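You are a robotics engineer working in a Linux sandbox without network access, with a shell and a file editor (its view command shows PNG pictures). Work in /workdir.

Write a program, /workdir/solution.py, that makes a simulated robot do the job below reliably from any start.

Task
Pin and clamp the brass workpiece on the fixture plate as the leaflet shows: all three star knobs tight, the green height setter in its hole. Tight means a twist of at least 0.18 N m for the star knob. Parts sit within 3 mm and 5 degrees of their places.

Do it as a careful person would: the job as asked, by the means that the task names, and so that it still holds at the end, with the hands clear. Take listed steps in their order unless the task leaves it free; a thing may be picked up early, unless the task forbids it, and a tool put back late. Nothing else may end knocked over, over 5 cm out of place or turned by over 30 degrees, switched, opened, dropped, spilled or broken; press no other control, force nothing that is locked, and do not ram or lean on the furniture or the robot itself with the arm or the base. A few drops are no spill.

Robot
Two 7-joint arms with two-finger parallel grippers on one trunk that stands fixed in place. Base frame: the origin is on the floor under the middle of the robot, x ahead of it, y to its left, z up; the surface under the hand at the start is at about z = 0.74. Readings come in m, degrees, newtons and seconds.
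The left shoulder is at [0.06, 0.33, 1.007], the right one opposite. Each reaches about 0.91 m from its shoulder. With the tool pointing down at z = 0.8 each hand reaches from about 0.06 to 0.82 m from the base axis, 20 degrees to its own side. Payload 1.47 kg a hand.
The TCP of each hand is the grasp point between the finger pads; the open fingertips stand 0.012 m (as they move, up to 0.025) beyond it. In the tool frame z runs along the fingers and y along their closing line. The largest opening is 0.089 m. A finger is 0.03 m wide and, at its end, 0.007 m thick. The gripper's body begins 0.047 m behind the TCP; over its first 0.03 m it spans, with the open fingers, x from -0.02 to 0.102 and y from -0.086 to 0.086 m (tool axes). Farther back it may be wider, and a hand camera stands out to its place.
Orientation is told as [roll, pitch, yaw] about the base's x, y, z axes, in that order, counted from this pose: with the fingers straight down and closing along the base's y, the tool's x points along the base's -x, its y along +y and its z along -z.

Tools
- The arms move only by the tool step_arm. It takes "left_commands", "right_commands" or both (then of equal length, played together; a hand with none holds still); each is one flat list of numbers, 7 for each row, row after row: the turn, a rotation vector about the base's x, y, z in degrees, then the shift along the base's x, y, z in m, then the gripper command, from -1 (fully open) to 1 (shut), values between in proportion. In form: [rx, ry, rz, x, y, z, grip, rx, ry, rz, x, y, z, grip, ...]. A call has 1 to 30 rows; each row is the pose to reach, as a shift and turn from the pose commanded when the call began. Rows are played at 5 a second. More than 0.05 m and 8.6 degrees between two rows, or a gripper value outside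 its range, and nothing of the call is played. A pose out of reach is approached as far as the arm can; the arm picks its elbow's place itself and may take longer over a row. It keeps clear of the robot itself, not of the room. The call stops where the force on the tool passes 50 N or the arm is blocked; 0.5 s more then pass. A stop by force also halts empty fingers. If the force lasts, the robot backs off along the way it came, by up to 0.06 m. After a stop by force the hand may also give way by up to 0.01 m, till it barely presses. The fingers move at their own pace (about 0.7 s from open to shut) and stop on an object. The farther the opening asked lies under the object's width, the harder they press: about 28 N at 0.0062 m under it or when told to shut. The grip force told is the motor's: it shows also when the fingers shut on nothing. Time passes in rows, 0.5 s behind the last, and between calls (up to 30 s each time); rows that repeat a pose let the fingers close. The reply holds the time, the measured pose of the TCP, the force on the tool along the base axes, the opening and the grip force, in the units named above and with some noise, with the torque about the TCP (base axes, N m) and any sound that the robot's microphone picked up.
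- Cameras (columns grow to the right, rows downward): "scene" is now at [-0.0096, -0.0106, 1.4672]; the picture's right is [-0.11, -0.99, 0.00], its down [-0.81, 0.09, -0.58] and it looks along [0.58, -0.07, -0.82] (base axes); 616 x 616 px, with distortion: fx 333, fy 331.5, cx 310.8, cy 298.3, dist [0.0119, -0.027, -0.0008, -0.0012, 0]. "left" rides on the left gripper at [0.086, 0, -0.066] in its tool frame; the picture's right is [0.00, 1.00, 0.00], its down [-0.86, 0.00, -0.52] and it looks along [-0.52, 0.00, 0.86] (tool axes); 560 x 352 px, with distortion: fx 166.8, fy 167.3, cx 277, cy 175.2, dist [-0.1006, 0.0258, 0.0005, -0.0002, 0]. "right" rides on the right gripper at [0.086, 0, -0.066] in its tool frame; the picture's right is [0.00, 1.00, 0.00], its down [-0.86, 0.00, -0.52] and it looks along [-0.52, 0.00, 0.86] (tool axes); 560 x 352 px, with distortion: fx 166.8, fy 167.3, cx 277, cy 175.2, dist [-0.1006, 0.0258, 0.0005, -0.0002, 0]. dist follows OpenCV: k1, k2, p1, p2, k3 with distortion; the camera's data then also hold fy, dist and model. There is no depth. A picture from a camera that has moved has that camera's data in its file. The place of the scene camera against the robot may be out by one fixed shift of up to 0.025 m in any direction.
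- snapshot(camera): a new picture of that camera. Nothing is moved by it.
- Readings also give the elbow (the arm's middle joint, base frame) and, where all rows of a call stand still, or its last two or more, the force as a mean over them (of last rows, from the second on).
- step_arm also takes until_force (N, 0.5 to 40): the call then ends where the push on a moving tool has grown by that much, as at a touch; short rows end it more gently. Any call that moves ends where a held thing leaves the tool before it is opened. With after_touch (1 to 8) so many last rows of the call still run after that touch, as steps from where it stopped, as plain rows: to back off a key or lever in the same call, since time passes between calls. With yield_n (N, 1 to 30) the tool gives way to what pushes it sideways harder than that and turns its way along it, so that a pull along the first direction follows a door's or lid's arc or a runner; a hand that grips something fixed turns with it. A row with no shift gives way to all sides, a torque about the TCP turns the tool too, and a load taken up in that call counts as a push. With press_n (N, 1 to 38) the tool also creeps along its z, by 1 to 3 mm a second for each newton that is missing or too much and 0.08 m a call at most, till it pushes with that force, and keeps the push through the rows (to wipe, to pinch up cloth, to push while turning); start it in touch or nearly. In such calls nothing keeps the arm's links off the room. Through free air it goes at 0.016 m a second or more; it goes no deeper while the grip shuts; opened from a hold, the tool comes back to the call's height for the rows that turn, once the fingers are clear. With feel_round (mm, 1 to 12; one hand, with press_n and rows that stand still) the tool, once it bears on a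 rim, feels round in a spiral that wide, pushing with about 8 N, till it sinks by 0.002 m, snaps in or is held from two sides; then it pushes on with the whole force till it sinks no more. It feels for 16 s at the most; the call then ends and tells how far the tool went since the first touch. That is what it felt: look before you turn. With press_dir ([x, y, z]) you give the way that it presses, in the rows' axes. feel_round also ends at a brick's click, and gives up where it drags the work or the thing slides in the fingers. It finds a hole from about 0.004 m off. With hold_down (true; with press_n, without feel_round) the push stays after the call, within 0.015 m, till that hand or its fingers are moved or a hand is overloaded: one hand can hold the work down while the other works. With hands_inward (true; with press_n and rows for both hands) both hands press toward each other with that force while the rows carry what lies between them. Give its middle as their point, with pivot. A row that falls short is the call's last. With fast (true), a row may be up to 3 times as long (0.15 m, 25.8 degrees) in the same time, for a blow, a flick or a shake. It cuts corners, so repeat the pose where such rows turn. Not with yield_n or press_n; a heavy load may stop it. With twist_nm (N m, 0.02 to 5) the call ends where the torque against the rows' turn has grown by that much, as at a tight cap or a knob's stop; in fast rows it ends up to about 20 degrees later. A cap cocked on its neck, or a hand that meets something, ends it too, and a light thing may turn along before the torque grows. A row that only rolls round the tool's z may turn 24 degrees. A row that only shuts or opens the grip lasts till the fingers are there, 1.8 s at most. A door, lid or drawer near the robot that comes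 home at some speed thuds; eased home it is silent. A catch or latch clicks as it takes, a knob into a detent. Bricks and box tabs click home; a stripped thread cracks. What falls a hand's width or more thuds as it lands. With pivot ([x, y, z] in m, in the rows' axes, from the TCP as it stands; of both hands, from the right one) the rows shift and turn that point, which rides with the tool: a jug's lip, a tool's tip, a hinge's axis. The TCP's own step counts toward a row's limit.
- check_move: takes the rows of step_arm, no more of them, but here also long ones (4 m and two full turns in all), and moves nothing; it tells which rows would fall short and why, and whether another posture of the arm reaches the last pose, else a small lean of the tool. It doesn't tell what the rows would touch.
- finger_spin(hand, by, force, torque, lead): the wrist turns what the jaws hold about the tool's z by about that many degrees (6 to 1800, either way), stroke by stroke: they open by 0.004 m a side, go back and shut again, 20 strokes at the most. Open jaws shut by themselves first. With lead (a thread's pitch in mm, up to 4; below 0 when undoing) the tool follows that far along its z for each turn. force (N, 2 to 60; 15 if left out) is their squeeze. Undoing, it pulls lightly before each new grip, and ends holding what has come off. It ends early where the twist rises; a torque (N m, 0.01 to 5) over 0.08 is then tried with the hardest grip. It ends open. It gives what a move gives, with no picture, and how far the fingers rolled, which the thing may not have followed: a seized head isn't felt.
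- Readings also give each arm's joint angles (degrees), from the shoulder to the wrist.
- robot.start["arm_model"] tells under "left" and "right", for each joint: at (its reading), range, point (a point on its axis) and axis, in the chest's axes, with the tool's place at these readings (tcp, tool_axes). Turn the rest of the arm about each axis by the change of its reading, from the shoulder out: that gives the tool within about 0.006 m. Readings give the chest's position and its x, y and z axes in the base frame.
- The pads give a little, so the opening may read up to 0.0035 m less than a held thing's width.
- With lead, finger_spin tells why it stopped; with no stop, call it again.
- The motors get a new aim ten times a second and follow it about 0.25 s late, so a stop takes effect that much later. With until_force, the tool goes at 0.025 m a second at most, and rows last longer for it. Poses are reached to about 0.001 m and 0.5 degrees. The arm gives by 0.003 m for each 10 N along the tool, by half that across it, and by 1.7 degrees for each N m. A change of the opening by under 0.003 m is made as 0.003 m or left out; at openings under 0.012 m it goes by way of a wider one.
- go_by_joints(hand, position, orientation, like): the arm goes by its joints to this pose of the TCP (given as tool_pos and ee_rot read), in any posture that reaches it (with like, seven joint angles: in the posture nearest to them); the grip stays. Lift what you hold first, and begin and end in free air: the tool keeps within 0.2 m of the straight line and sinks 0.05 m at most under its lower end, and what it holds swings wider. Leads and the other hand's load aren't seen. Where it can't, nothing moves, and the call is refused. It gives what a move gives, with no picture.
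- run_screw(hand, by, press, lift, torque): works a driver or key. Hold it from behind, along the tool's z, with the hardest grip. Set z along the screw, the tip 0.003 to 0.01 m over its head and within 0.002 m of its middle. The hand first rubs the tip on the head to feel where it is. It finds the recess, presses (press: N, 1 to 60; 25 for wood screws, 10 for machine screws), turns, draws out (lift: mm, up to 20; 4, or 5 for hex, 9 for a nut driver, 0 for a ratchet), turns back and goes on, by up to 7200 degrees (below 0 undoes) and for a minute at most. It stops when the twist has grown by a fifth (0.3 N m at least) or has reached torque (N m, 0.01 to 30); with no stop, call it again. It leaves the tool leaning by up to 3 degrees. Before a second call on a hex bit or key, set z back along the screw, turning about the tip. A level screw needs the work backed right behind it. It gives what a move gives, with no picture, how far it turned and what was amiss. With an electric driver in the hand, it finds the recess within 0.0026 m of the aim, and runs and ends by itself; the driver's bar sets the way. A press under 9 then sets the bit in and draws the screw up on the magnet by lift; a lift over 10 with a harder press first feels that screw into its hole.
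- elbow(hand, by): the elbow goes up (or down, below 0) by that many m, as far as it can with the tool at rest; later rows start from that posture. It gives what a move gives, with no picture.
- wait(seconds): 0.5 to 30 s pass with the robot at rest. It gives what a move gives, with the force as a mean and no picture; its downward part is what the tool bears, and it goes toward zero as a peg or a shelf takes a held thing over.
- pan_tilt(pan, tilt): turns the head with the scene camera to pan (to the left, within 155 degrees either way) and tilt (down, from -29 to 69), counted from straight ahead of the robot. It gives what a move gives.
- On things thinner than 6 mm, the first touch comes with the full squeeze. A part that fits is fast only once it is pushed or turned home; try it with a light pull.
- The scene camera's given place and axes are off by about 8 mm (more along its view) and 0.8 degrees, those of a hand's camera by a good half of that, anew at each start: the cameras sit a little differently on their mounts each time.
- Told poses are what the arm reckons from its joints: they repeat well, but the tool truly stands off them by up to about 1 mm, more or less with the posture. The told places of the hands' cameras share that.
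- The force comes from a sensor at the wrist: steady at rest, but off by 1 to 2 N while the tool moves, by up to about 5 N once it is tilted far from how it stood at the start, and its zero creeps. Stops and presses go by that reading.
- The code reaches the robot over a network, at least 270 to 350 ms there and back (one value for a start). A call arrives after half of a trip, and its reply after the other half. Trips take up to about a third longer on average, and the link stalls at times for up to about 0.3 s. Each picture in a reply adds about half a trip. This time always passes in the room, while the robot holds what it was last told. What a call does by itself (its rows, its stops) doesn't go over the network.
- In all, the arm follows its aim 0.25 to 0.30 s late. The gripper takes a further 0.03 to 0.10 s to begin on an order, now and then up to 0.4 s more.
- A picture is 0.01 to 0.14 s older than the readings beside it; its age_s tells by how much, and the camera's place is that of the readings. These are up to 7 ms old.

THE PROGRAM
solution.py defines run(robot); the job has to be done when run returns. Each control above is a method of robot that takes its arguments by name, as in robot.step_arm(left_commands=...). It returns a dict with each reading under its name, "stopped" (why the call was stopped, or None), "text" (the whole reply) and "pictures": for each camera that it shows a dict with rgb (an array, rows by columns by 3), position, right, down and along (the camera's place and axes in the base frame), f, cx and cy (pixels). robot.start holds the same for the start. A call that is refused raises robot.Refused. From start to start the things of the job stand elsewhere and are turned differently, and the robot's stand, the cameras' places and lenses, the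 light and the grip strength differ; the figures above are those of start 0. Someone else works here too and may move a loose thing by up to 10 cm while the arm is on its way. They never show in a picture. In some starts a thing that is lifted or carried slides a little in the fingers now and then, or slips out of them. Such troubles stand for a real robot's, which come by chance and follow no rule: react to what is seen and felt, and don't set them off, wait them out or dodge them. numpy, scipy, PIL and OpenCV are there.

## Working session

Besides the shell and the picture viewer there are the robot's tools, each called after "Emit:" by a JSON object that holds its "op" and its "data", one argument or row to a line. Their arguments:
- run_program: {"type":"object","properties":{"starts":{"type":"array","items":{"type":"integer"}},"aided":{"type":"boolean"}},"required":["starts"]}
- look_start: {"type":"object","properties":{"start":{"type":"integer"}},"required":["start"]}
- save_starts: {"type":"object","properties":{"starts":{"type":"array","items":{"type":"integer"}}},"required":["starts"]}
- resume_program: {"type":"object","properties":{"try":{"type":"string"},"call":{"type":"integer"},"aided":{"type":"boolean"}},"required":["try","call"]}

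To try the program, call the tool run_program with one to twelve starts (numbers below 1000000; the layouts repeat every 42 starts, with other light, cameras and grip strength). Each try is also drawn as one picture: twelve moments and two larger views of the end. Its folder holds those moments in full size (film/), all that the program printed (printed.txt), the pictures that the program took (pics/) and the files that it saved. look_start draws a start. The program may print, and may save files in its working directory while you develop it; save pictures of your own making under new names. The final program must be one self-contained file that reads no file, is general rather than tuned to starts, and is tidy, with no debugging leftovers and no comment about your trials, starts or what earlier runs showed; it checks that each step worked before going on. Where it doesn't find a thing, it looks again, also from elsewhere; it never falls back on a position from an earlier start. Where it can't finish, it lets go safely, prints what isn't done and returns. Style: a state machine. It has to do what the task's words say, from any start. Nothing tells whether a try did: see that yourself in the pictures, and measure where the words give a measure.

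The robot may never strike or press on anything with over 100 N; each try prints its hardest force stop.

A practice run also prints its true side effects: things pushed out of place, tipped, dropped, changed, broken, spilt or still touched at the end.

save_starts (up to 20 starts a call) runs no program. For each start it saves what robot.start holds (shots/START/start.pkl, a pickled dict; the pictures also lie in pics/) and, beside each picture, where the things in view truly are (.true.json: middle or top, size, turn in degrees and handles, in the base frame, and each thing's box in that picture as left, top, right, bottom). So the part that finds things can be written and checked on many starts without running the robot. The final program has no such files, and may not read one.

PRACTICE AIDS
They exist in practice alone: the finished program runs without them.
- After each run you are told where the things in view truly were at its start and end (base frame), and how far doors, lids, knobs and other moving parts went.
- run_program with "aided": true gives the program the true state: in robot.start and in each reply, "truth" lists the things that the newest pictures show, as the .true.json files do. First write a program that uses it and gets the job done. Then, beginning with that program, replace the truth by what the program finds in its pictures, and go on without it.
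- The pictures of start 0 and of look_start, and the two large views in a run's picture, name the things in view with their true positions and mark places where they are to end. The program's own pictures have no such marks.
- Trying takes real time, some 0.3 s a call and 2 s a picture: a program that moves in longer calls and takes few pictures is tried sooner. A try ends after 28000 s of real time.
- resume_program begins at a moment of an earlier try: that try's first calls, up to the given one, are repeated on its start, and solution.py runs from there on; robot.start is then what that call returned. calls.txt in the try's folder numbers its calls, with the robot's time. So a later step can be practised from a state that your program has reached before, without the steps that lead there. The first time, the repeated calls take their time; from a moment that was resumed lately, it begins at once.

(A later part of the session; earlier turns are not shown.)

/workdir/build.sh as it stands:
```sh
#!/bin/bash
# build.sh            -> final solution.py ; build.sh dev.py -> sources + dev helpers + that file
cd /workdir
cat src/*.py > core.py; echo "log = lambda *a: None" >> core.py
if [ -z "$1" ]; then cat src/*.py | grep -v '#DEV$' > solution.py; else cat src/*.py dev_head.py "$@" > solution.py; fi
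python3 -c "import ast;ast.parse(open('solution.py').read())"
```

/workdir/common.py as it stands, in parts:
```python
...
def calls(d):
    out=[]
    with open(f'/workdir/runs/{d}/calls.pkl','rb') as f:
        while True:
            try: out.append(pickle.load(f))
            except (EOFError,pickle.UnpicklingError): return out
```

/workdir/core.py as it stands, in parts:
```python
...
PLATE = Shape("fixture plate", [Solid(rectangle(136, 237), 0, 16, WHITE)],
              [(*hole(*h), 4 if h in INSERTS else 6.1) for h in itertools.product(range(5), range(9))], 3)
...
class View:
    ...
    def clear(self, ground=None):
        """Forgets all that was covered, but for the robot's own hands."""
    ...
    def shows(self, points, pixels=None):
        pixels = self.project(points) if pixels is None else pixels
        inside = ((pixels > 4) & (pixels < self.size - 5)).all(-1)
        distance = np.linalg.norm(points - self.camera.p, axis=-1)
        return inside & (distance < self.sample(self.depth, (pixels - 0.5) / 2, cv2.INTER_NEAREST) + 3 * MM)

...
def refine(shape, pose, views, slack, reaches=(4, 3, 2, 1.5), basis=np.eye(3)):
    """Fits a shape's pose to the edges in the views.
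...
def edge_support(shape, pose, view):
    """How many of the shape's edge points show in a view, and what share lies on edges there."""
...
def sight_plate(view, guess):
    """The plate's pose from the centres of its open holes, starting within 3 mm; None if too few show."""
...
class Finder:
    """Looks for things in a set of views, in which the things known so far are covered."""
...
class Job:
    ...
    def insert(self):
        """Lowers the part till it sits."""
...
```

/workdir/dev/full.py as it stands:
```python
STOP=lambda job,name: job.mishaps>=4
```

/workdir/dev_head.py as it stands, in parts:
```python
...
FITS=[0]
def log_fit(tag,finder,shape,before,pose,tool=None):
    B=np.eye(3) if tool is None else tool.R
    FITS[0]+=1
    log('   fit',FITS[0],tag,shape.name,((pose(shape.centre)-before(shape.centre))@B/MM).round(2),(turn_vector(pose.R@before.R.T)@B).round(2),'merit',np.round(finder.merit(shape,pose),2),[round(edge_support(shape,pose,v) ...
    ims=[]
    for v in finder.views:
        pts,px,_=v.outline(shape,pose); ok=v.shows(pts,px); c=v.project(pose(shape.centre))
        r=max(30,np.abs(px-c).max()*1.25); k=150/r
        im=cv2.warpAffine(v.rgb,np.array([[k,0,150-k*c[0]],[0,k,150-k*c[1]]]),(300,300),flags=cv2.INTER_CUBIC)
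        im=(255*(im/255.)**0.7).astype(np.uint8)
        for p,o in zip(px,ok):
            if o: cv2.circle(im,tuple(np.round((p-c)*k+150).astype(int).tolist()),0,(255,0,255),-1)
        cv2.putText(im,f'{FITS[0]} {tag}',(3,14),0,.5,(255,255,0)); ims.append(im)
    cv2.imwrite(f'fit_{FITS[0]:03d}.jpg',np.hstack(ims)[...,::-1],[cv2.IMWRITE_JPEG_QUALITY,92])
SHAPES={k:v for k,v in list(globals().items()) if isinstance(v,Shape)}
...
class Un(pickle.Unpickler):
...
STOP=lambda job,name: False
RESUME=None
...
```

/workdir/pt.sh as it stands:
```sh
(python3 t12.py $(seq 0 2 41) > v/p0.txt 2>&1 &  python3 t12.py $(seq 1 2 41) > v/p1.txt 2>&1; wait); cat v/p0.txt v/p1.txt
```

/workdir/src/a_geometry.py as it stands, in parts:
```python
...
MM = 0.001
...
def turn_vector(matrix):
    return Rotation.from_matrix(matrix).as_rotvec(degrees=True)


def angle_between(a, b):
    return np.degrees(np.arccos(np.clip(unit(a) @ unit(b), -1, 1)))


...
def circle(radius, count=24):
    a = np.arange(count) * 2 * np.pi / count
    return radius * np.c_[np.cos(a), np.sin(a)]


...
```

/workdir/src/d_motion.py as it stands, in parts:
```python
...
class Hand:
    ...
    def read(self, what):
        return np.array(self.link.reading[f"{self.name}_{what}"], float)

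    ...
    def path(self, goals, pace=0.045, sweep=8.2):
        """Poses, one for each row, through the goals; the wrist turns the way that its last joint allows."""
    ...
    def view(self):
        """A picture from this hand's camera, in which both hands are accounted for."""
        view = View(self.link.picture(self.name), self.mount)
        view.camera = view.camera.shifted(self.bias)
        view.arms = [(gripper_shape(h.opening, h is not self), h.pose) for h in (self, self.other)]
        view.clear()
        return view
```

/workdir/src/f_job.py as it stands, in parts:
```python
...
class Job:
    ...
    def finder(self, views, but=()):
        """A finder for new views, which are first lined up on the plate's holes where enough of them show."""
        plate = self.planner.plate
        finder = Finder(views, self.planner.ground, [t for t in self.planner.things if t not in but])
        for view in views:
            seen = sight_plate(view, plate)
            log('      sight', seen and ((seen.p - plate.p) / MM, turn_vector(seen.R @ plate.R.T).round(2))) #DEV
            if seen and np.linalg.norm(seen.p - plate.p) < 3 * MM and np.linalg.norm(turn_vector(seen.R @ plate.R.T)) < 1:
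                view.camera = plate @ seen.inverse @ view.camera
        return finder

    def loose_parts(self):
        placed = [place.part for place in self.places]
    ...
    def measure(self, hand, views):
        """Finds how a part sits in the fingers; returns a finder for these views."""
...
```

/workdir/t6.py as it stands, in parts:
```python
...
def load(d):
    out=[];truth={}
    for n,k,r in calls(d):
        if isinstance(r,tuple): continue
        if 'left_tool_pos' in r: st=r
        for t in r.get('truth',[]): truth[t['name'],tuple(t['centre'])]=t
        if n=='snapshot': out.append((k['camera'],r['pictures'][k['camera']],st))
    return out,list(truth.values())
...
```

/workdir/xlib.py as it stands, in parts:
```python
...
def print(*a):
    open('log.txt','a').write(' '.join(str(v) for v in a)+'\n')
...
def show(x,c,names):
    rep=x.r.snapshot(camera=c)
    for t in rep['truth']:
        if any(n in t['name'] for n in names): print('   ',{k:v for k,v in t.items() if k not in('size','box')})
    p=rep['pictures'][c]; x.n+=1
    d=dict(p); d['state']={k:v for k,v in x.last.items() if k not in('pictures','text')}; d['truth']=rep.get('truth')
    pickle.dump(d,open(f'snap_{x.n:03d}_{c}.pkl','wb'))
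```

```bash
cd /workdir/runs/010_start1; grep -v 'miss\|thing\|offer' log.txt | cut -c1-230 | head -60; grep miss log.txt | sed -n '1,6p;23,36p' | cut -c1-200; cat > /workdir/fits.py <<'E'
import sys,glob,cv2,numpy as np
d=sys.argv[1]; fs=sorted(glob.glob(f'/workdir/runs/{d}/fit_*.jpg'))
if len(sys.argv)>2: fs=[f for f in fs if any(int(a.split('-')[0])<=int(f[-7:-4])<=int(a.split('-')[-1]) for a in sys.argv[2:])]
t=[]
for f in fs:
    im=cv2.imread(f); t+=[im[:,i:i+300] for i in range(0,im.shape[1],300)]
n=min(5,len(t)); t+=[t[0]*0]*(-len(t)%n)
cv2.imwrite('/workdir/v/a.png',np.vstack([np.hstack(t[i:i+n]) for i in range(0,len(t),n)]))
E
python3 /workdir/fits.py 010_start1 1-6
```

```text
STATE stand_back 0.0 0 1
STATE locate_plate 5.7 2 1
plate 0.69007266 [ 0.546 -0.004  0.74 ]
STATE calibrate 7.1 4 1
calibration [-0.615   0.0119 -9.5577] [-0.2121 -0.2928 -0.1943] [ 0.5681 -0.0118  0.7397] [ 0.      0.     -0.2124] [0.37 0.38 0.34 0.3  0.31 0.71 0.34 0.29 0.26]
calibration [-1.4954  0.3493  0.7238] [0.3191 0.1526 0.0638] [ 0.5685 -0.0111  0.7404] [ 0.      0.     -0.0061] [0.2  0.62 0.23 0.42 0.31 0.28 0.55 0.26 0.45 0.68]
STATE choose 78.8 49 23
PLAN left pin left pin 0.0 left [0.5331 0.1683 0.7581] 
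STATE fetch 78.8 49 23
   [51 t=103.3] elbow {'hand': 'left', 'by': 0.2} ['left hand out of reach, approached as far as the arm can: row 1']
      sight (array([-0.431, -0.468,  0.696]), array([-0.2 , -0.1 , -0.04]))
   fit 1 fetch dowel pin [ 0.52 -0.02 -0.03] [0.01 0.14 0.12] merit [0.53 0.51] [0.52]
STATE align 113.6 56 23
   [58 t=118.2] elbow {'hand': 'right', 'by': 0.2} ['right hand out of reach, approached as far as the arm can: row 1']
      sight (array([ 0.1291, -0.2452,  0.3977]), array([-0.08, -0.08, -0.09]))
      sight None
   fit 2 measure dowel pin [-0.25  0.59  0.  ] [ 0.81 -1.44 -0.03] merit [-0.18  0.7 ] [0.72, 0.72]
   off [-0.8015  0.0434 24.0674] [1.11 1.1  0.16]
      sight (array([ 0.0229, -0.2385,  0.3454]), array([-0.09, -0.09, -0.08]))
      sight None
   fit 3 measure dowel pin [0.18 0.52 0.2 ] [-0.72  0.17 -0.02] merit [-0.25  0.72] [0.72, 0.76]
   off [-0.3725 -0.317  15.9781] [-0.73  0.03  0.16]
STATE insert 124.9 64 24
   inserted False -0.14 [-1.   0.4  3.1] [0.03 0.06 0.  ]
STATE release 130.2 65 24
      sight (array([ 0.0377, -0.2709,  0.475 ]), array([-0.11, -0.1 , -0.08]))
      sight None
   fit 4 seated dowel pin [0.23 0.13 0.11] [0.34 0.11 0.09] merit [-0.33  0.64] [0.58, 0.71]
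   [70 t=137.2] elbow {'hand': 'right', 'by': 0.2} ['right hand out of reach, approached as far as the arm can: row 1']
TROUBLE the dowel pin does not sit as it should
STATE recover 145.8 72 25
STATE search 149.8 74 25
   [75 t=151.7] elbow {'hand': 'right', 'by': 0.2} ['right hand out of reach, approached as far as the arm can: row 1']
   [79 t=159.9] elbow {'hand': 'left', 'by': 0.2} ['left hand out of reach, approached as far as the arm can: row 1']
      sight (array([ 0.2626, -0.161 ,  0.0853]), array([-0.06, -0.13, -0.1 ]))
      sight (array([-0.0615,  0.1202,  0.4865]), array([-0.08, -0.03, -0.06]))
      sight (array([0.3624, 0.2588, 0.047 ]), array([-0.21,  0.05, -0.03]))
      sight (array([-0.1359,  0.0828,  0.1109]), array([-0.17, -0.07, -0.1 ]))
      sight (array([ 0.1963, -0.0652,  0.0332]), array([-0.07, -0.36, -0.05]))
STATE choose 173.2 88 26
PLAN left pin left pin 0.0 right [0.4935 0.1561 0.7581] 
STATE fetch 173.2 88 26
      sight (array([ 0.137 , -0.5432,  0.529 ]), array([-0.05, -0.15,  0.13]))
   fit 5 fetch dowel pin [-0.37 -0.04 -0.02] [-0.03  0.09  0.22] merit [0.53 0.71] [0.72]
STATE align 189.7 94 26
   [96 t=196.7] elbow {'hand': 'left', 'by': 0.2} ['left hand out of reach, approached as far as the arm can: row 1']
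      sight (array([0.1215, 0.1278, 0.4304]), array([0.02, 0.15, 0.08]))
      sight None
   fit 6 measure dowel pin [ 0.73 -0.43 -2.12] [-0.31 -0.07  0.02] merit [-0.16  0.53] [0.58, 0.58]
   off [ 1.1433  2.5219 34.6034] [ 0.44 -0.58 -0.11]
   [100 t=204.8] step_arm {'until_force': 5} ["stopped in row 3 (right hand): the force on the tool changed by as much as was asked; the commanded pose now lies on the row's line, as far along as the tool got"]
      sight (array([0.0984, 0.1725, 0.2384]), array([0.03, 0.07, 0.07]))
      sight None
   fit 7 measure dowel pin [ 0.09 -0.24  1.22] [0.26 6.33 0.01] merit [-0.17  0.47] [0.51, 0.58]
   off [-0.5554  3.7268 38.682 ] [ 4.32  4.3  -0.12]
   [104 t=209.2] step_arm {'until_force': 5} ["stopped in row 4 (right hand): the force on the tool changed by as much as was asked; the commanded pose now lies on the row's line, as far along as the tool got"]
      sight (array([0.0795, 0.1056, 0.3498]), array([0.04, 0.15, 0.07]))
      sight None
   fit 8 measure dowel pin [ 0.6  -0.04 -0.13] [-0.7   6.3   0.16] merit [-0.18  0.51] [0.55, 0.63]
   off [-1.1611  3.3849 38.1015] [ 6.28  6.31 -0.25]
      miss left [-0.4  0.   0.1] [ 0.03 -0.09 -0.1 ] F [0.  0.1 0. ] w 0.0889 q [  -3.1  -18.6    3.6  144.5    1.4   53.9 -160.6] n 5
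      miss left [ 0.2 -0.1  0. ] [-0.16 -0.11  0.1 ] F [ 0.   0.1 -0.1] w 0.0889 q [  -3.3   13.4    4.   108.9   -0.9   57.6 -143.9] n 7
      miss left [-0.5  0.   0.1] [ 0.12 -0.07  0.1 ] F [-0.1  0.1  0. ] w 0.0889 q [  10.    21.6   14.2   97.9   -6.    61.2 -138.7] n 9
      miss left [-0.4  0.4 -0.5] [0.1 0.1 0.1] F [ 0.  -0.1 -0.2] w 0.0889 q [  10.9   -7.1   19.6  133.2    3.    53.6 -151.2] n 11
      miss left [-0.1997 -0.3    -0.3001] [-0.   0.2  0.2] F [0.2 0.  0.2] w 0.0889 q [  18.3   34.9   19.    84.7  -12.    62.6 -140.1] n 13
      miss left [ 0.134   0.4951 -0.4648] [-0.15  0.15 -0.01] F [ 0.4 -0.1  0.3] w 0.0889 q [  14.     9.1   16.3  136.5   -0.3    7.  -105.1] n 15
      miss right [0.1 0.2 0.1] [ 0.  -0.2  0. ] F [-0.1 -0.1 -0.1] w 0.0889 q [ 15.2   7.1  -6.5 117.1   1.   55.6 -81.8] n 48
      miss right [-0.4622 -0.2505  0.2603] [-0.  -0.2 -0.1] F [-0.1  0.2 -0.4] w 0.0889 q [   2.   -28.6  -27.4  138.6  -13.7   67.6 -107.1] n 50
      miss left [ 0.0794 -0.446  -0.0608] [0.02 0.1  0.  ] F [ 0.  -0.3  0.2] w 0.0237 q [ 11.5  17.1   7.7 120.4  -3.3  42.8  10.7] n 52
      miss left [-0.0962 -0.1251  0.4704] [ 0.   -0.04 -0.12] F [ 0.2 -0.4  0.4] w 0.0237 q [ 11.9  22.4   7.1 121.4  -4.5  36.5  11.5] n 54
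      miss left [ 0.2038 -0.0251 -0.2296] [ 0.   -0.04 -0.12] F [ 0.  -0.3  0.7] w 0.012 q [ 11.9  22.5   7.1 121.4  -4.5  36.4  11.5] n 55
      miss left [-0.0962 -0.0251  0.5704] [ 0.   -0.04 -0.12] F [0.1 0.  0. ] w 0.012 q [ 11.6  18.8   7.5 120.8  -3.7  40.7  10.9] n 56
      miss left [ 0.1207 -0.0941 -0.332 ] [ 0.06 -0.18  0.13] F [ 0.2 -0.4 -0.2] w 0.012 q [ 24.3  31.8  10.2 101.2  -7.5  47.5  28.1] n 57
      miss right [ 0.0076  0.1618 -0.2158] [-0.06 -0.01  0.02] F [ 1.1  1.1 -0.6] w 0.0889 q [-55.4 -58.3 103.5 145.5 -21.4 -16.4 -88.9] n 59
      miss left [-0.4223  0.4546  0.1693] [0.01 0.07 0.15] F [ 0.  -0.3 -0.2] w 0.012 q [ 24.   31.5  10.3 103.6  -7.5  44.   27.9] n 62
      miss left [-0.1551 -0.2982  1.8598] [-0.22  0.04  0.17] F [-1.   0.4  3.1] w 0.012 q [ 24.5  33.4   9.7 103.4  -8.3  42.6  28.6] n 65
      miss left [ 0.0449 -0.1982 -0.2402] [-0.22  0.04  0.17] F [-0.2 -0.3  0.1] w 0.0237 q [ 24.6  33.6   9.7 103.4  -8.3  42.4  28.6] n 66
      miss left [0.1075 0.2388 0.0676] [-0.22  0.04  0.17] F [-0.2 -0.2  0.2] w 0.0237 q [ 24.2  30.3  10.2 103.1  -7.5  45.9  28.1] n 67
      miss right [-0.6622 -0.0505 -0.1397] [ 0.3 -0.1 -0.1] F [-0.3  0.3  0.2] w 0.0889 q [ 37.4 -46.8 -52.8 136.3 -35.9  79.  -86.7] n 72
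      miss left [-0.2089  0.6214  0.378 ] [-0.22  0.04  0.17] F [ 0.  -0.6  0.4] w 0.0296 q [ 23.8  26.4  10.8 101.9  -6.5  51.   27.4] n 73
```

View /workdir/v/a.png

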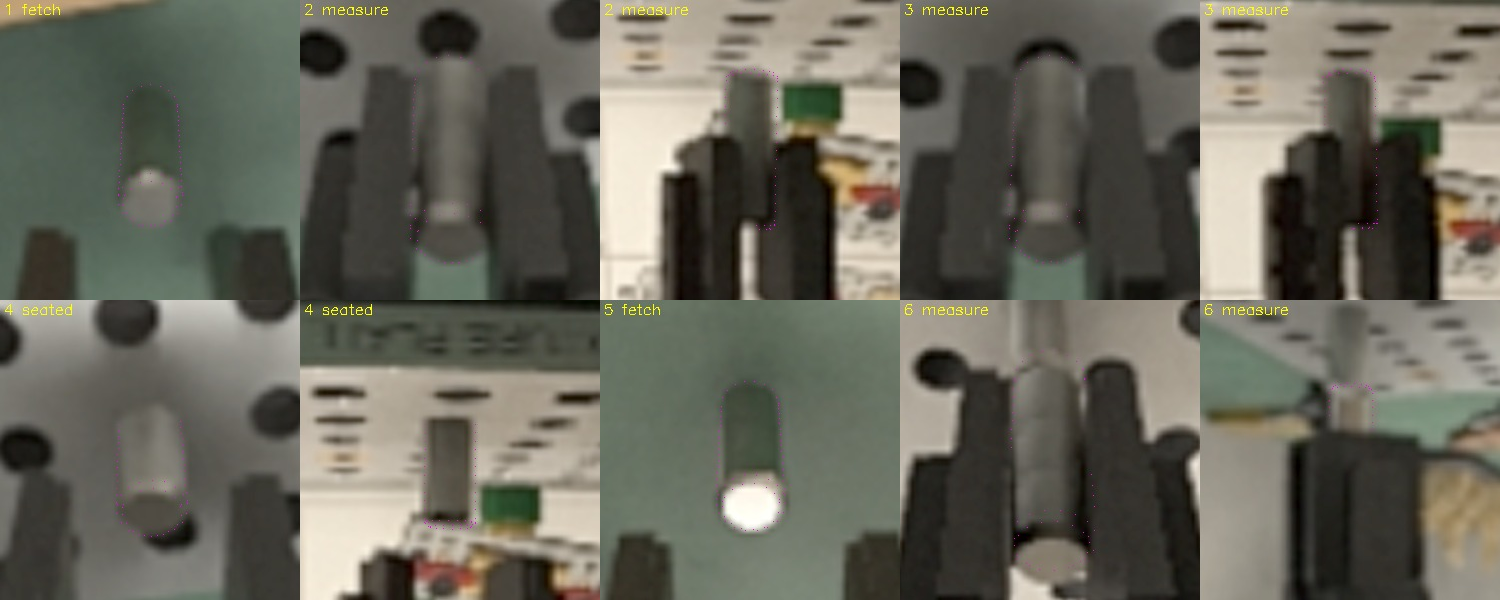

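```bash
cd /workdir
cat > replay.py <<'E'
"""from replay import *; job,state,robot = restore('010_start1', 56)"""
import os,sys,pickle
sys.path.insert(0,'/workdir')
from common import calls
exec(''.join(open(f'/workdir/src/{f}').read() for f in sorted(os.listdir('/workdir/src')) if f.endswith('.py'))+open('/workdir/dev_head.py').read())
os.makedirs('/workdir/runs/tmp',exist_ok=True); os.chdir('/workdir/runs/tmp')
def log(*a): print(*a) if LOUD[0] and 'miss' not in str(a[0]) else None
LOUD=[True]
def checkpoint(*a): pass
_C={}
def record(run):
    if run not in _C: _C.clear(); _C[run]=[c for c in calls(run) if not isinstance(c[2],tuple)]
    return _C[run]
class Replay(Recorder):
    class Refused(Exception): pass
    def __init__(s,run,n):
        s.c=record(run); s.n=n; s.start=s.c[0][2]; s.off=int(sorted(os.listdir(f'/workdir/runs/{run}/ck'))[0][:4]) if s.c[1][0]!='go_by_joints' else 0
    def __getattr__(s,name):
        def call(**kw):
            s.n+=1
            while s.c[s.n-s.off][0]!=name or s.c[s.n-s.off][1].get('camera')!=kw.get('camera'): s.n+=1
            return s.c[s.n-s.off][2]
        return call
def restore(run,n):
    r=Replay(run,n); u=Un(open(f'/workdir/runs/{run}/ck/{n:04d}.pkl','rb')); u.robot=r; job,name=u.load()
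    return job,getattr(job,name),r
def states(run): return [(l.split()[1],int(l.split()[3])) for l in open(f'/workdir/runs/{run}/log.txt') if l.startswith('STATE')]
def views_at(job,run,ns):
    """views for the snapshot calls with these numbers"""
    c=record(run); off=job.link.robot.off; out=[]
    for n in ns:
        job.link.reading=next(r for _,_,r in c[n-off::-1] if 'left_tool_pos' in r); job.link.robot.n=n-1
        out.append(next(h for h in job.hands if h.name==c[n-off][1]['camera']).view())
    return out
def snaps(run,a,b):
    c=record(run); off=Replay(run,0).off
    return [n for n in range(a,min(b,len(c)+off-1)+1) if c[n-off][0]=='snapshot']
E
cat > t14.py <<'E'
from replay import *
for run in ('010_start1','010_start24'):
    job,st,r=restore(run,49); plate=job.planner.plate
    for n in snaps(run,50,125):
        v=views_at(job,run,[n])[0]
        Finder([v],job.planner.ground,job.planner.things)
        a=sight_plate(v,plate); b=refine(PLATE,plate,[v],[.7,.7,.7,.25,.25,.25],(2.5,1.5,1.5))
        pt=np.array([-.025,.025,.016])
        print(n,'el%d'%(90-angle_between(v.camera.p-plate(pt),Z)),'d%.2f'%np.linalg.norm(v.camera.p-plate(pt)),a and ((a(pt)-plate(pt))/MM).round(2),((b(pt)-plate(pt))/MM).round(2),turn_vector(b.R@plate.R.T).round(2),np.round(edge_support(PLATE,b,v),2))
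E
python3 t14.py
```

```text
53 el42 d0.22 [-0.44 -0.4   0.57] [-0.42 -0.41  0.71] [-0.07  0.02 -0.1 ] [844.    0.9]
60 el54 d0.16 [ 0.14 -0.18  0.33] [ 0.11 -0.18  0.15] [-0.08  0.04 -0.09] [1100.     0.9]
61 el12 d0.20 None [ 0.38 -0.57 -0.63] [-0.25  0.08  0.02] [744.     0.79]
63 el53 d0.15 [ 0.03 -0.18  0.27] [ 0.   -0.18  0.14] [-0.09  0.01 -0.08] [1089.     0.9]
64 el12 d0.20 None [ 0.36 -0.59 -0.63] [-0.26  0.06  0.01] [740.     0.78]
68 el56 d0.16 [ 0.04 -0.21  0.39] [ 0.01 -0.21  0.25] [-0.1   0.04 -0.08] [1091.     0.9]
69 el12 d0.20 None [ 0.4  -0.62 -0.65] [-0.26  0.06  0.02] [729.     0.77]
78 el58 d0.25 [ 0.27 -0.1   0.  ] [ 0.09 -0.23 -0.22] [ 0.09 -0.35  0.05] [1209.      0.87]
82 el55 d0.26 [-0.04  0.17  0.44] [ 0.18  0.27 -0.04] [-0.02 -0.23 -0.15] [1173.      0.87]
84 el62 d0.25 [ 0.39  0.33 -0.02] [ 0.29  0.46 -0.03] [-0.21 -0.08 -0.02] [1148.      0.89]
86 el65 d0.24 [-0.11  0.17  0.  ] [-0.01  0.32 -0.05] [-0.03  0.16 -0.18] [1117.      0.89]
88 el67 d0.24 [ 0.12 -0.02 -0.15] [ 0.24 -0.25 -0.01] [ 0.08  0.15 -0.02] [1148.      0.87]
91 el38 d0.22 [ 0.04 -0.58  0.44] [ 0.05 -0.7   0.5 ] [ 0.02 -0.09  0.13] [1054.      0.92]
98 el56 d0.15 [0.13 0.09 0.5 ] [0.25 0.02 0.22] [-0.08 -0.07  0.03] [876.     0.87]
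99 el15 d0.24 None [-0.31  0.55  0.09] [ 0.03  0.11 -0.18] [963.     0.77]
102 el57 d0.16 [0.09 0.13 0.28] [0.19 0.04 0.06] [-0.   -0.09  0.03] [897.     0.87]
103 el15 d0.24 None [-0.31  0.41  0.05] [ 0.02  0.12 -0.16] [961.     0.78]
106 el54 d0.15 [0.1  0.07 0.43] [ 0.23 -0.04  0.2 ] [-0.05 -0.04  0.01] [927.     0.88]
107 el15 d0.24 None [-0.35  0.44  0.05] [ 0.01  0.12 -0.16] [954.     0.78]
110 el52 d0.15 [0.05 0.16 0.4 ] [0.19 0.04 0.19] [-0.1  -0.04 -0.  ] [977.     0.87]
111 el15 d0.24 None [-0.33  0.52  0.05] [ 0.01  0.11 -0.16] [968.     0.78]
53 el35 d0.22 None [0. 0. 0.] [0. 0. 0.] [0. 0.]
59 el53 d0.14 [-0.67  0.17  0.09] [-0.67  0.21  0.15] [ 0.05 -0.13  0.03] [816.     0.94]
60 el14 d0.23 None [ 0.49 -0.08  0.39] [ 0.13  0.06 -0.21] [1031.      0.82]
62 el52 d0.13 [-0.42  0.19  0.41] [-0.42  0.23  0.46] [ 0.07 -0.11  0.03] [784.     0.94]
63 el14 d0.23 None [ 0.5  -0.12  0.39] [ 0.14  0.04 -0.17] [1009.      0.81]
65 el54 d0.13 [-0.53  0.09  0.38] [-0.5   0.13  0.41] [ 0.09 -0.13  0.04] [774.     0.94]
66 el14 d0.23 None [ 0.51 -0.    0.37] [ 0.14  0.04 -0.19] [1007.      0.82]
68 el55 d0.13 [-0.54  0.23  0.21] [-0.51  0.27  0.32] [ 0.1  -0.11  0.05] [771.     0.94]
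69 el14 d0.23 None [ 0.44 -0.08  0.37] [ 0.14  0.04 -0.18] [993.     0.82]
80 el56 d0.14 [-0.19  0.5   0.32] [-0.18  0.48  0.23] [ 0.09 -0.14  0.13] [1012.      0.92]
81 el14 d0.24 [ 0.42 -0.84  0.27] [ 0.33 -0.42  0.23] [ 0.09 -0.16 -0.28] [1103.      0.87]
83 el53 d0.13 [-0.3   0.4   0.34] [-0.29  0.41  0.28] [ 0.1  -0.12  0.12] [1003.      0.93]
84 el14 d0.24 [ 0.39 -0.87  0.27] [ 0.35 -0.47  0.28] [ 0.08 -0.17 -0.29] [1097.      0.86]
88 el56 d0.14 [-0.16  0.26  0.22] [-0.18  0.27  0.15] [ 0.06 -0.13  0.11] [1004.      0.92]
89 el14 d0.24 [ 0.38 -0.87  0.25] [ 0.34 -0.47  0.28] [ 0.09 -0.17 -0.28] [1111.      0.84]
96 el58 d0.25 [-0.2   0.07  0.33] [ 0.02  0.09 -0.12] [ 0.04 -0.12 -0.07] [1226.      0.93]
98 el55 d0.26 [-0.02 -0.21 -0.18] [ 0.23 -0.37 -0.56] [-0.01 -0.07 -0.04] [1188.      0.91]
100 el61 d0.24 [-0.02 -0.26 -0.65] [ 0.   -0.32 -0.55] [ 0.04 -0.05 -0.05] [1131.      0.92]
102 el64 d0.23 [-0.15 -0.06 -0.32] [-0.12 -0.16 -0.33] [ 0.12  0.3  -0.08] [1147.      0.93]
104 el65 d0.23 [ 0.03  0.05 -0.3 ] [ 0.04  0.03 -0.39] [ 0.16  0.09 -0.01] [1183.      0.94]
107 el35 d0.22 None [-0.38 -0.88 -0.  ] [0.01 0.   0.07] [161.     0.92]
114 el55 d0.14 [-0.39  0.29  0.26] [-0.36  0.33  0.2 ] [ 0.05 -0.18  0.07] [967.     0.91]
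115 el24 d0.24 [ 0.67 -0.63  0.17] [ 0.64 -0.15  0.07] [ 0.21 -0.14 -0.31] [1208.      0.91]
118 el56 d0.15 [-0.24  0.34  0.38] [-0.22  0.38  0.29] [ 0.07 -0.18  0.07] [991.    0.9]
119 el24 d0.24 [ 0.69 -0.58  0.24] [ 0.66 -0.14  0.15] [ 0.22 -0.14 -0.32] [1229.      0.91]
122 el54 d0.15 [-0.27  0.44  0.14] [-0.25  0.49  0.08] [ 0.06 -0.2   0.08] [956.    0.9]
123 el24 d0.24 [ 0.69 -0.71  0.21] [ 0.64 -0.22  0.14] [ 0.22 -0.13 -0.3 ] [1227.      0.91]
```

```bash
cd /workdir/runs/010_start24; grep -v 'thing\|offer\|sight' log.txt | sed -n '/STATE fetch/,$p' | cut -c1-170 | sed 's/ q \[.*\]//' | head -48
```

```text
STATE fetch 80.1 49 21
      miss right [-0.1994  0.1251  0.1452] [0.2 0.  0.1] F [-0.1  0.5 -0.2] w 0.0888 n 50
   [51 t=102.3] elbow {'hand': 'left', 'by': 0.2} ['left hand out of reach, approached as far as the arm can: row 1']
      miss left [ 0.0102 -0.3954  0.0788] [ 0.08 -0.12  0.13] F [ 0.1 -0.1 -0.2] w 0.0236 n 52
   fit 1 fetch dowel pin [-0.45  0.07 -0.01] [ 0.05 -0.05 -0.04] merit [0.33 0.61] [0.62]
      miss left [ 0.1819 -0.047  -0.2137] [ 0.01 -0.16  0.17] F [ 0.1 -0.2  0.1] w 0.0236 n 54
      miss left [ 0.1819 -0.047  -0.0137] [ 0.01 -0.16  0.17] F [ 0.2 -0.2  0.1] w 0.0116 n 55
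      miss left [-0.5181  0.353  -0.2137] [ 0.01 -0.16  0.17] F [-0.2 -0.2 -0.5] w 0.0116 n 56
STATE align 112.1 56 21
      miss left [-0.429  -0.0606 -0.5072] [-0.17 -0.12 -0.15] F [ 0.  -0.3  0.1] w 0.0116 n 57
      miss right [-0.0071  0.0967 -0.2491] [-0.06 -0.    0.04] F [-0.1  0.3  0.4] w 0.0888 n 58
   fit 2 measure dowel pin [ 0.36 -0.55 -0.22] [ 0.46 -0.58 -0.02] merit [-0.19  0.63] [0.63, 0.77]
   off [ 0.7095 -0.2754 23.7193] [ 0.32 -0.67 -0.13]
      miss left [-0.3661  0.4943  0.0183] [-0.1  -0.19 -0.13] F [-0.2 -0.3 -0.2] w 0.0116 n 61
   fit 3 measure dowel pin [ 1.06 -0.18 -1.04] [ 0.7  -2.3   0.09] merit [-0.23  0.68] [0.66, 0.93]
   off [ 0.1024  0.0278 17.0874] [ 2.04 -1.28 -0.22]
      miss left [0.2241 0.2118 0.2484] [ 0.03 -0.01  0.15] F [-0.1 -0.2 -0.2] w 0.0116 n 64
   fit 4 measure dowel pin [ 0.34 -0.01 -0.2 ] [ 0.74 -0.95  0.06] merit [-0.29  0.64] [0.67, 0.85]
   off [ 0.4747  0.1575 16.4668] [ 0.84 -0.91  0.11]
      miss left [0.0441 0.0773 0.1148] [-0.2   0.08  0.16] F [-0.2 -0.3 -0.2] w 0.0116 n 67
   fit 5 measure dowel pin [-0.24  0.02 -0.09] [-0.36  0.26 -0.04] merit [-0.28  0.67] [0.68, 0.79]
   off [-0.1032  0.1224 16.2037] [-0.39  0.48  0.19]
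STATE insert 127.8 69 23
   [70 t=133.3] step_arm {'until_force': 7} ["stopped in row 15 (left hand): the force on the tool changed by as much as was asked; the commanded pose now lies on the row
      miss left [ 0.0183 -0.3046  3.8776] [ 0.13 -0.01  0.21] F [-0.3 -0.2  0.8] w 0.0116 n 70
   inserted True 1.88 [-0.3 -0.2  0.8] [ 0.02 -0.03  0.  ]
      miss left [ 0.1183 -0.2046  0.3776] [ 0.13 -0.01  0.21] F [-0.4 -0.2 -0.5] w 0.0116 n 71
TROUBLE the dowel pin sticks 2 mm short of its seat
STATE recover 135.2 71 23
      miss right [ 0.1495 -0.5171  0.3079] [-0.    0.1   0.03] F [0.  0.5 0.1] w 0.0888 n 72
   [73 t=139.6] elbow {'hand': 'right', 'by': 0.2} ['right hand out of reach, approached as far as the arm can: row 1']
      miss right [-0.1994 -0.0749  0.2452] [0.2 0.  0. ] F [-0.1  0.6  0.5] w 0.0888 n 75
STATE align 145.4 75 23
      miss left [ 0.459  -0.2389 -0.1224] [-0.11  0.03  0.12] F [ 0.1 -0.3 -0.1] w 0.0116 n 76
   [77 t=150.1] elbow {'hand': 'right', 'by': 0.2} ['right hand out of reach, approached as far as the arm can: row 1']
      miss right [-0.0891  0.6719 -0.2409] [ 0.09  0.13 -0.06] F [-0.2 -0.1  0.1] w 0.0888 n 78
      miss right [-0.1928 -0.2141 -0.1491] [0.1  0.06 0.21] F [-0.1  0.4  0.1] w 0.0888 n 79
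   fit 6 measure dowel pin [-1.24  0.9   1.06] [0.3  1.44 0.02] merit [-0.2   0.63] [0.62, 0.79]
   off [ 0.7947  0.7772 22.6778] [-0.8   1.31  0.15]
      miss left [-0.1773  0.0435  0.3393] [-0.31  0.   -0.26] F [ 0.1 -0.1 -0.1] w 0.0116 n 82
   fit 7 measure dowel pin [ 0.1  -0.23  0.05] [-0.31 -0.41 -0.03] merit [-0.23  0.63] [0.62, 0.87]
   off [-0.1059 -0.2857 16.2801] [ 0.12 -0.28 -0.25]
STATE insert 159.8 84 24
      miss left [-0.1049 -0.2798  2.4866] [ 0.12 -0.28 -0.25] F [-2.3  1.8  5.6] w 0.0116 n 85
   inserted False 0.49 [-2.3  1.8  5.6] [ 0.07  0.05 -0.01]
STATE release 165.1 85 24
      miss left [-0.2049 -0.1798  2.4866] [ 0.12 -0.28 -0.25] F [-0.1  0.1  0.3] w 0.0236 n 86
      miss left [-0.2849 -0.3559  0.324 ] [ 0.12 -0.28 -0.25] F [ 0.1 -0.3  0.1] w 0.0236 n 87
```

```bash
cd /workdir; python3 - <<'E'
s=open('dev_head.py').read()
s=s.replace("""        for p,o in zip(px,ok):
            if o: cv2.circle(im,tuple(np.round((p-c)*k+150).astype(int).tolist()),0,(255,0,255),-1)
""","""        for p,o in zip(px,ok):
            if o: cv2.circle(im,tuple(np.round((p-c)*k+150).astype(int).tolist()),1,(255,0,255),-1)
""").replace("""cv2.imwrite(f'fit_{FITS[0]:03d}.jpg',np.hstack(ims)[...,::-1],[cv2.IMWRITE_JPEG_QUALITY,92])""","""cv2.imwrite(f'fit_{FITS[0]:03d}.png',np.hstack(ims)[...,::-1])""")
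open('dev_head.py','w').write(s)
s=open('src/f_job.py').read()
a=s.index("        for view in views:\n            seen = sight_plate"); b=s.index("        return finder\n\n    def loose_parts")
s=s[:a]+'''        for view in views:
            seen = refine(PLATE, plate, [view], [0.7] * 3 + [0.25] * 3, (2.5, 1.5, 1.5))
            count, share = edge_support(PLATE, seen, view)
            if count > 300 and share > 0.6:
                view.camera = plate @ seen.inverse @ view.camera
'''+s[b:]
s=s.replace("which are first lined up on the plate's holes where enough of them show.","which are first lined up on the plate where enough of it shows.")
open('src/f_job.py','w').write(s)
E
sed -i 's/fit_\*.jpg/fit_*.png/' fits.py
cat > t14.py <<'E'
from replay import *
import glob
for f in glob.glob('fit_*'): os.remove(f)
for run,n0,pairs in (('010_start24',56,[(59,60),(62,63),(65,66),(68,69),(80,81)]),('010_start1',56,[(60,61),(63,64)])):
    job,st,r=restore(run,n0); h=job.hand; ih=h.in_hand
    for p in pairs:
        V=views_at(job,run,p); h.in_hand=ih; job.measure(h,V)
E
python3 t14.py; python3 fits.py tmp 1-5
```

```text
   fit 1 measure dowel pin [ 0.17 -0.58  0.02] [ 0.49 -0.33 -0.01] merit [-0.21  0.61] [0.63, 0.76]
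   fit 2 measure dowel pin [ 1.03 -0.81 -0.77] [ 1.41 -2.18  0.01] merit [-0.28  0.65] [0.68, 0.94]
   fit 3 measure dowel pin [ 1.09 -0.75 -0.71] [ 1.39 -1.65  0.04] merit [-0.28  0.66] [0.65, 0.83]
   fit 4 measure dowel pin [-1.94 -0.9   2.04] [ 0.26  1.73 -0.04] merit [-0.29  0.63] [0.68, 0.5]
   fit 5 measure dowel pin [-0.3   0.38 -0.09] [ 0.45  0.17 -0.02] merit [-0.19  0.56] [0.59, 0.86]
   fit 6 measure dowel pin [-0.06  0.2  -0.45] [-0.24 -1.15 -0.03] merit [-0.19  0.73] [0.73, 0.79]
   fit 7 measure dowel pin [ 0.18  0.62 -0.32] [-0.29 -1.   -0.07] merit [-0.26  0.75] [0.74, 0.8]
```

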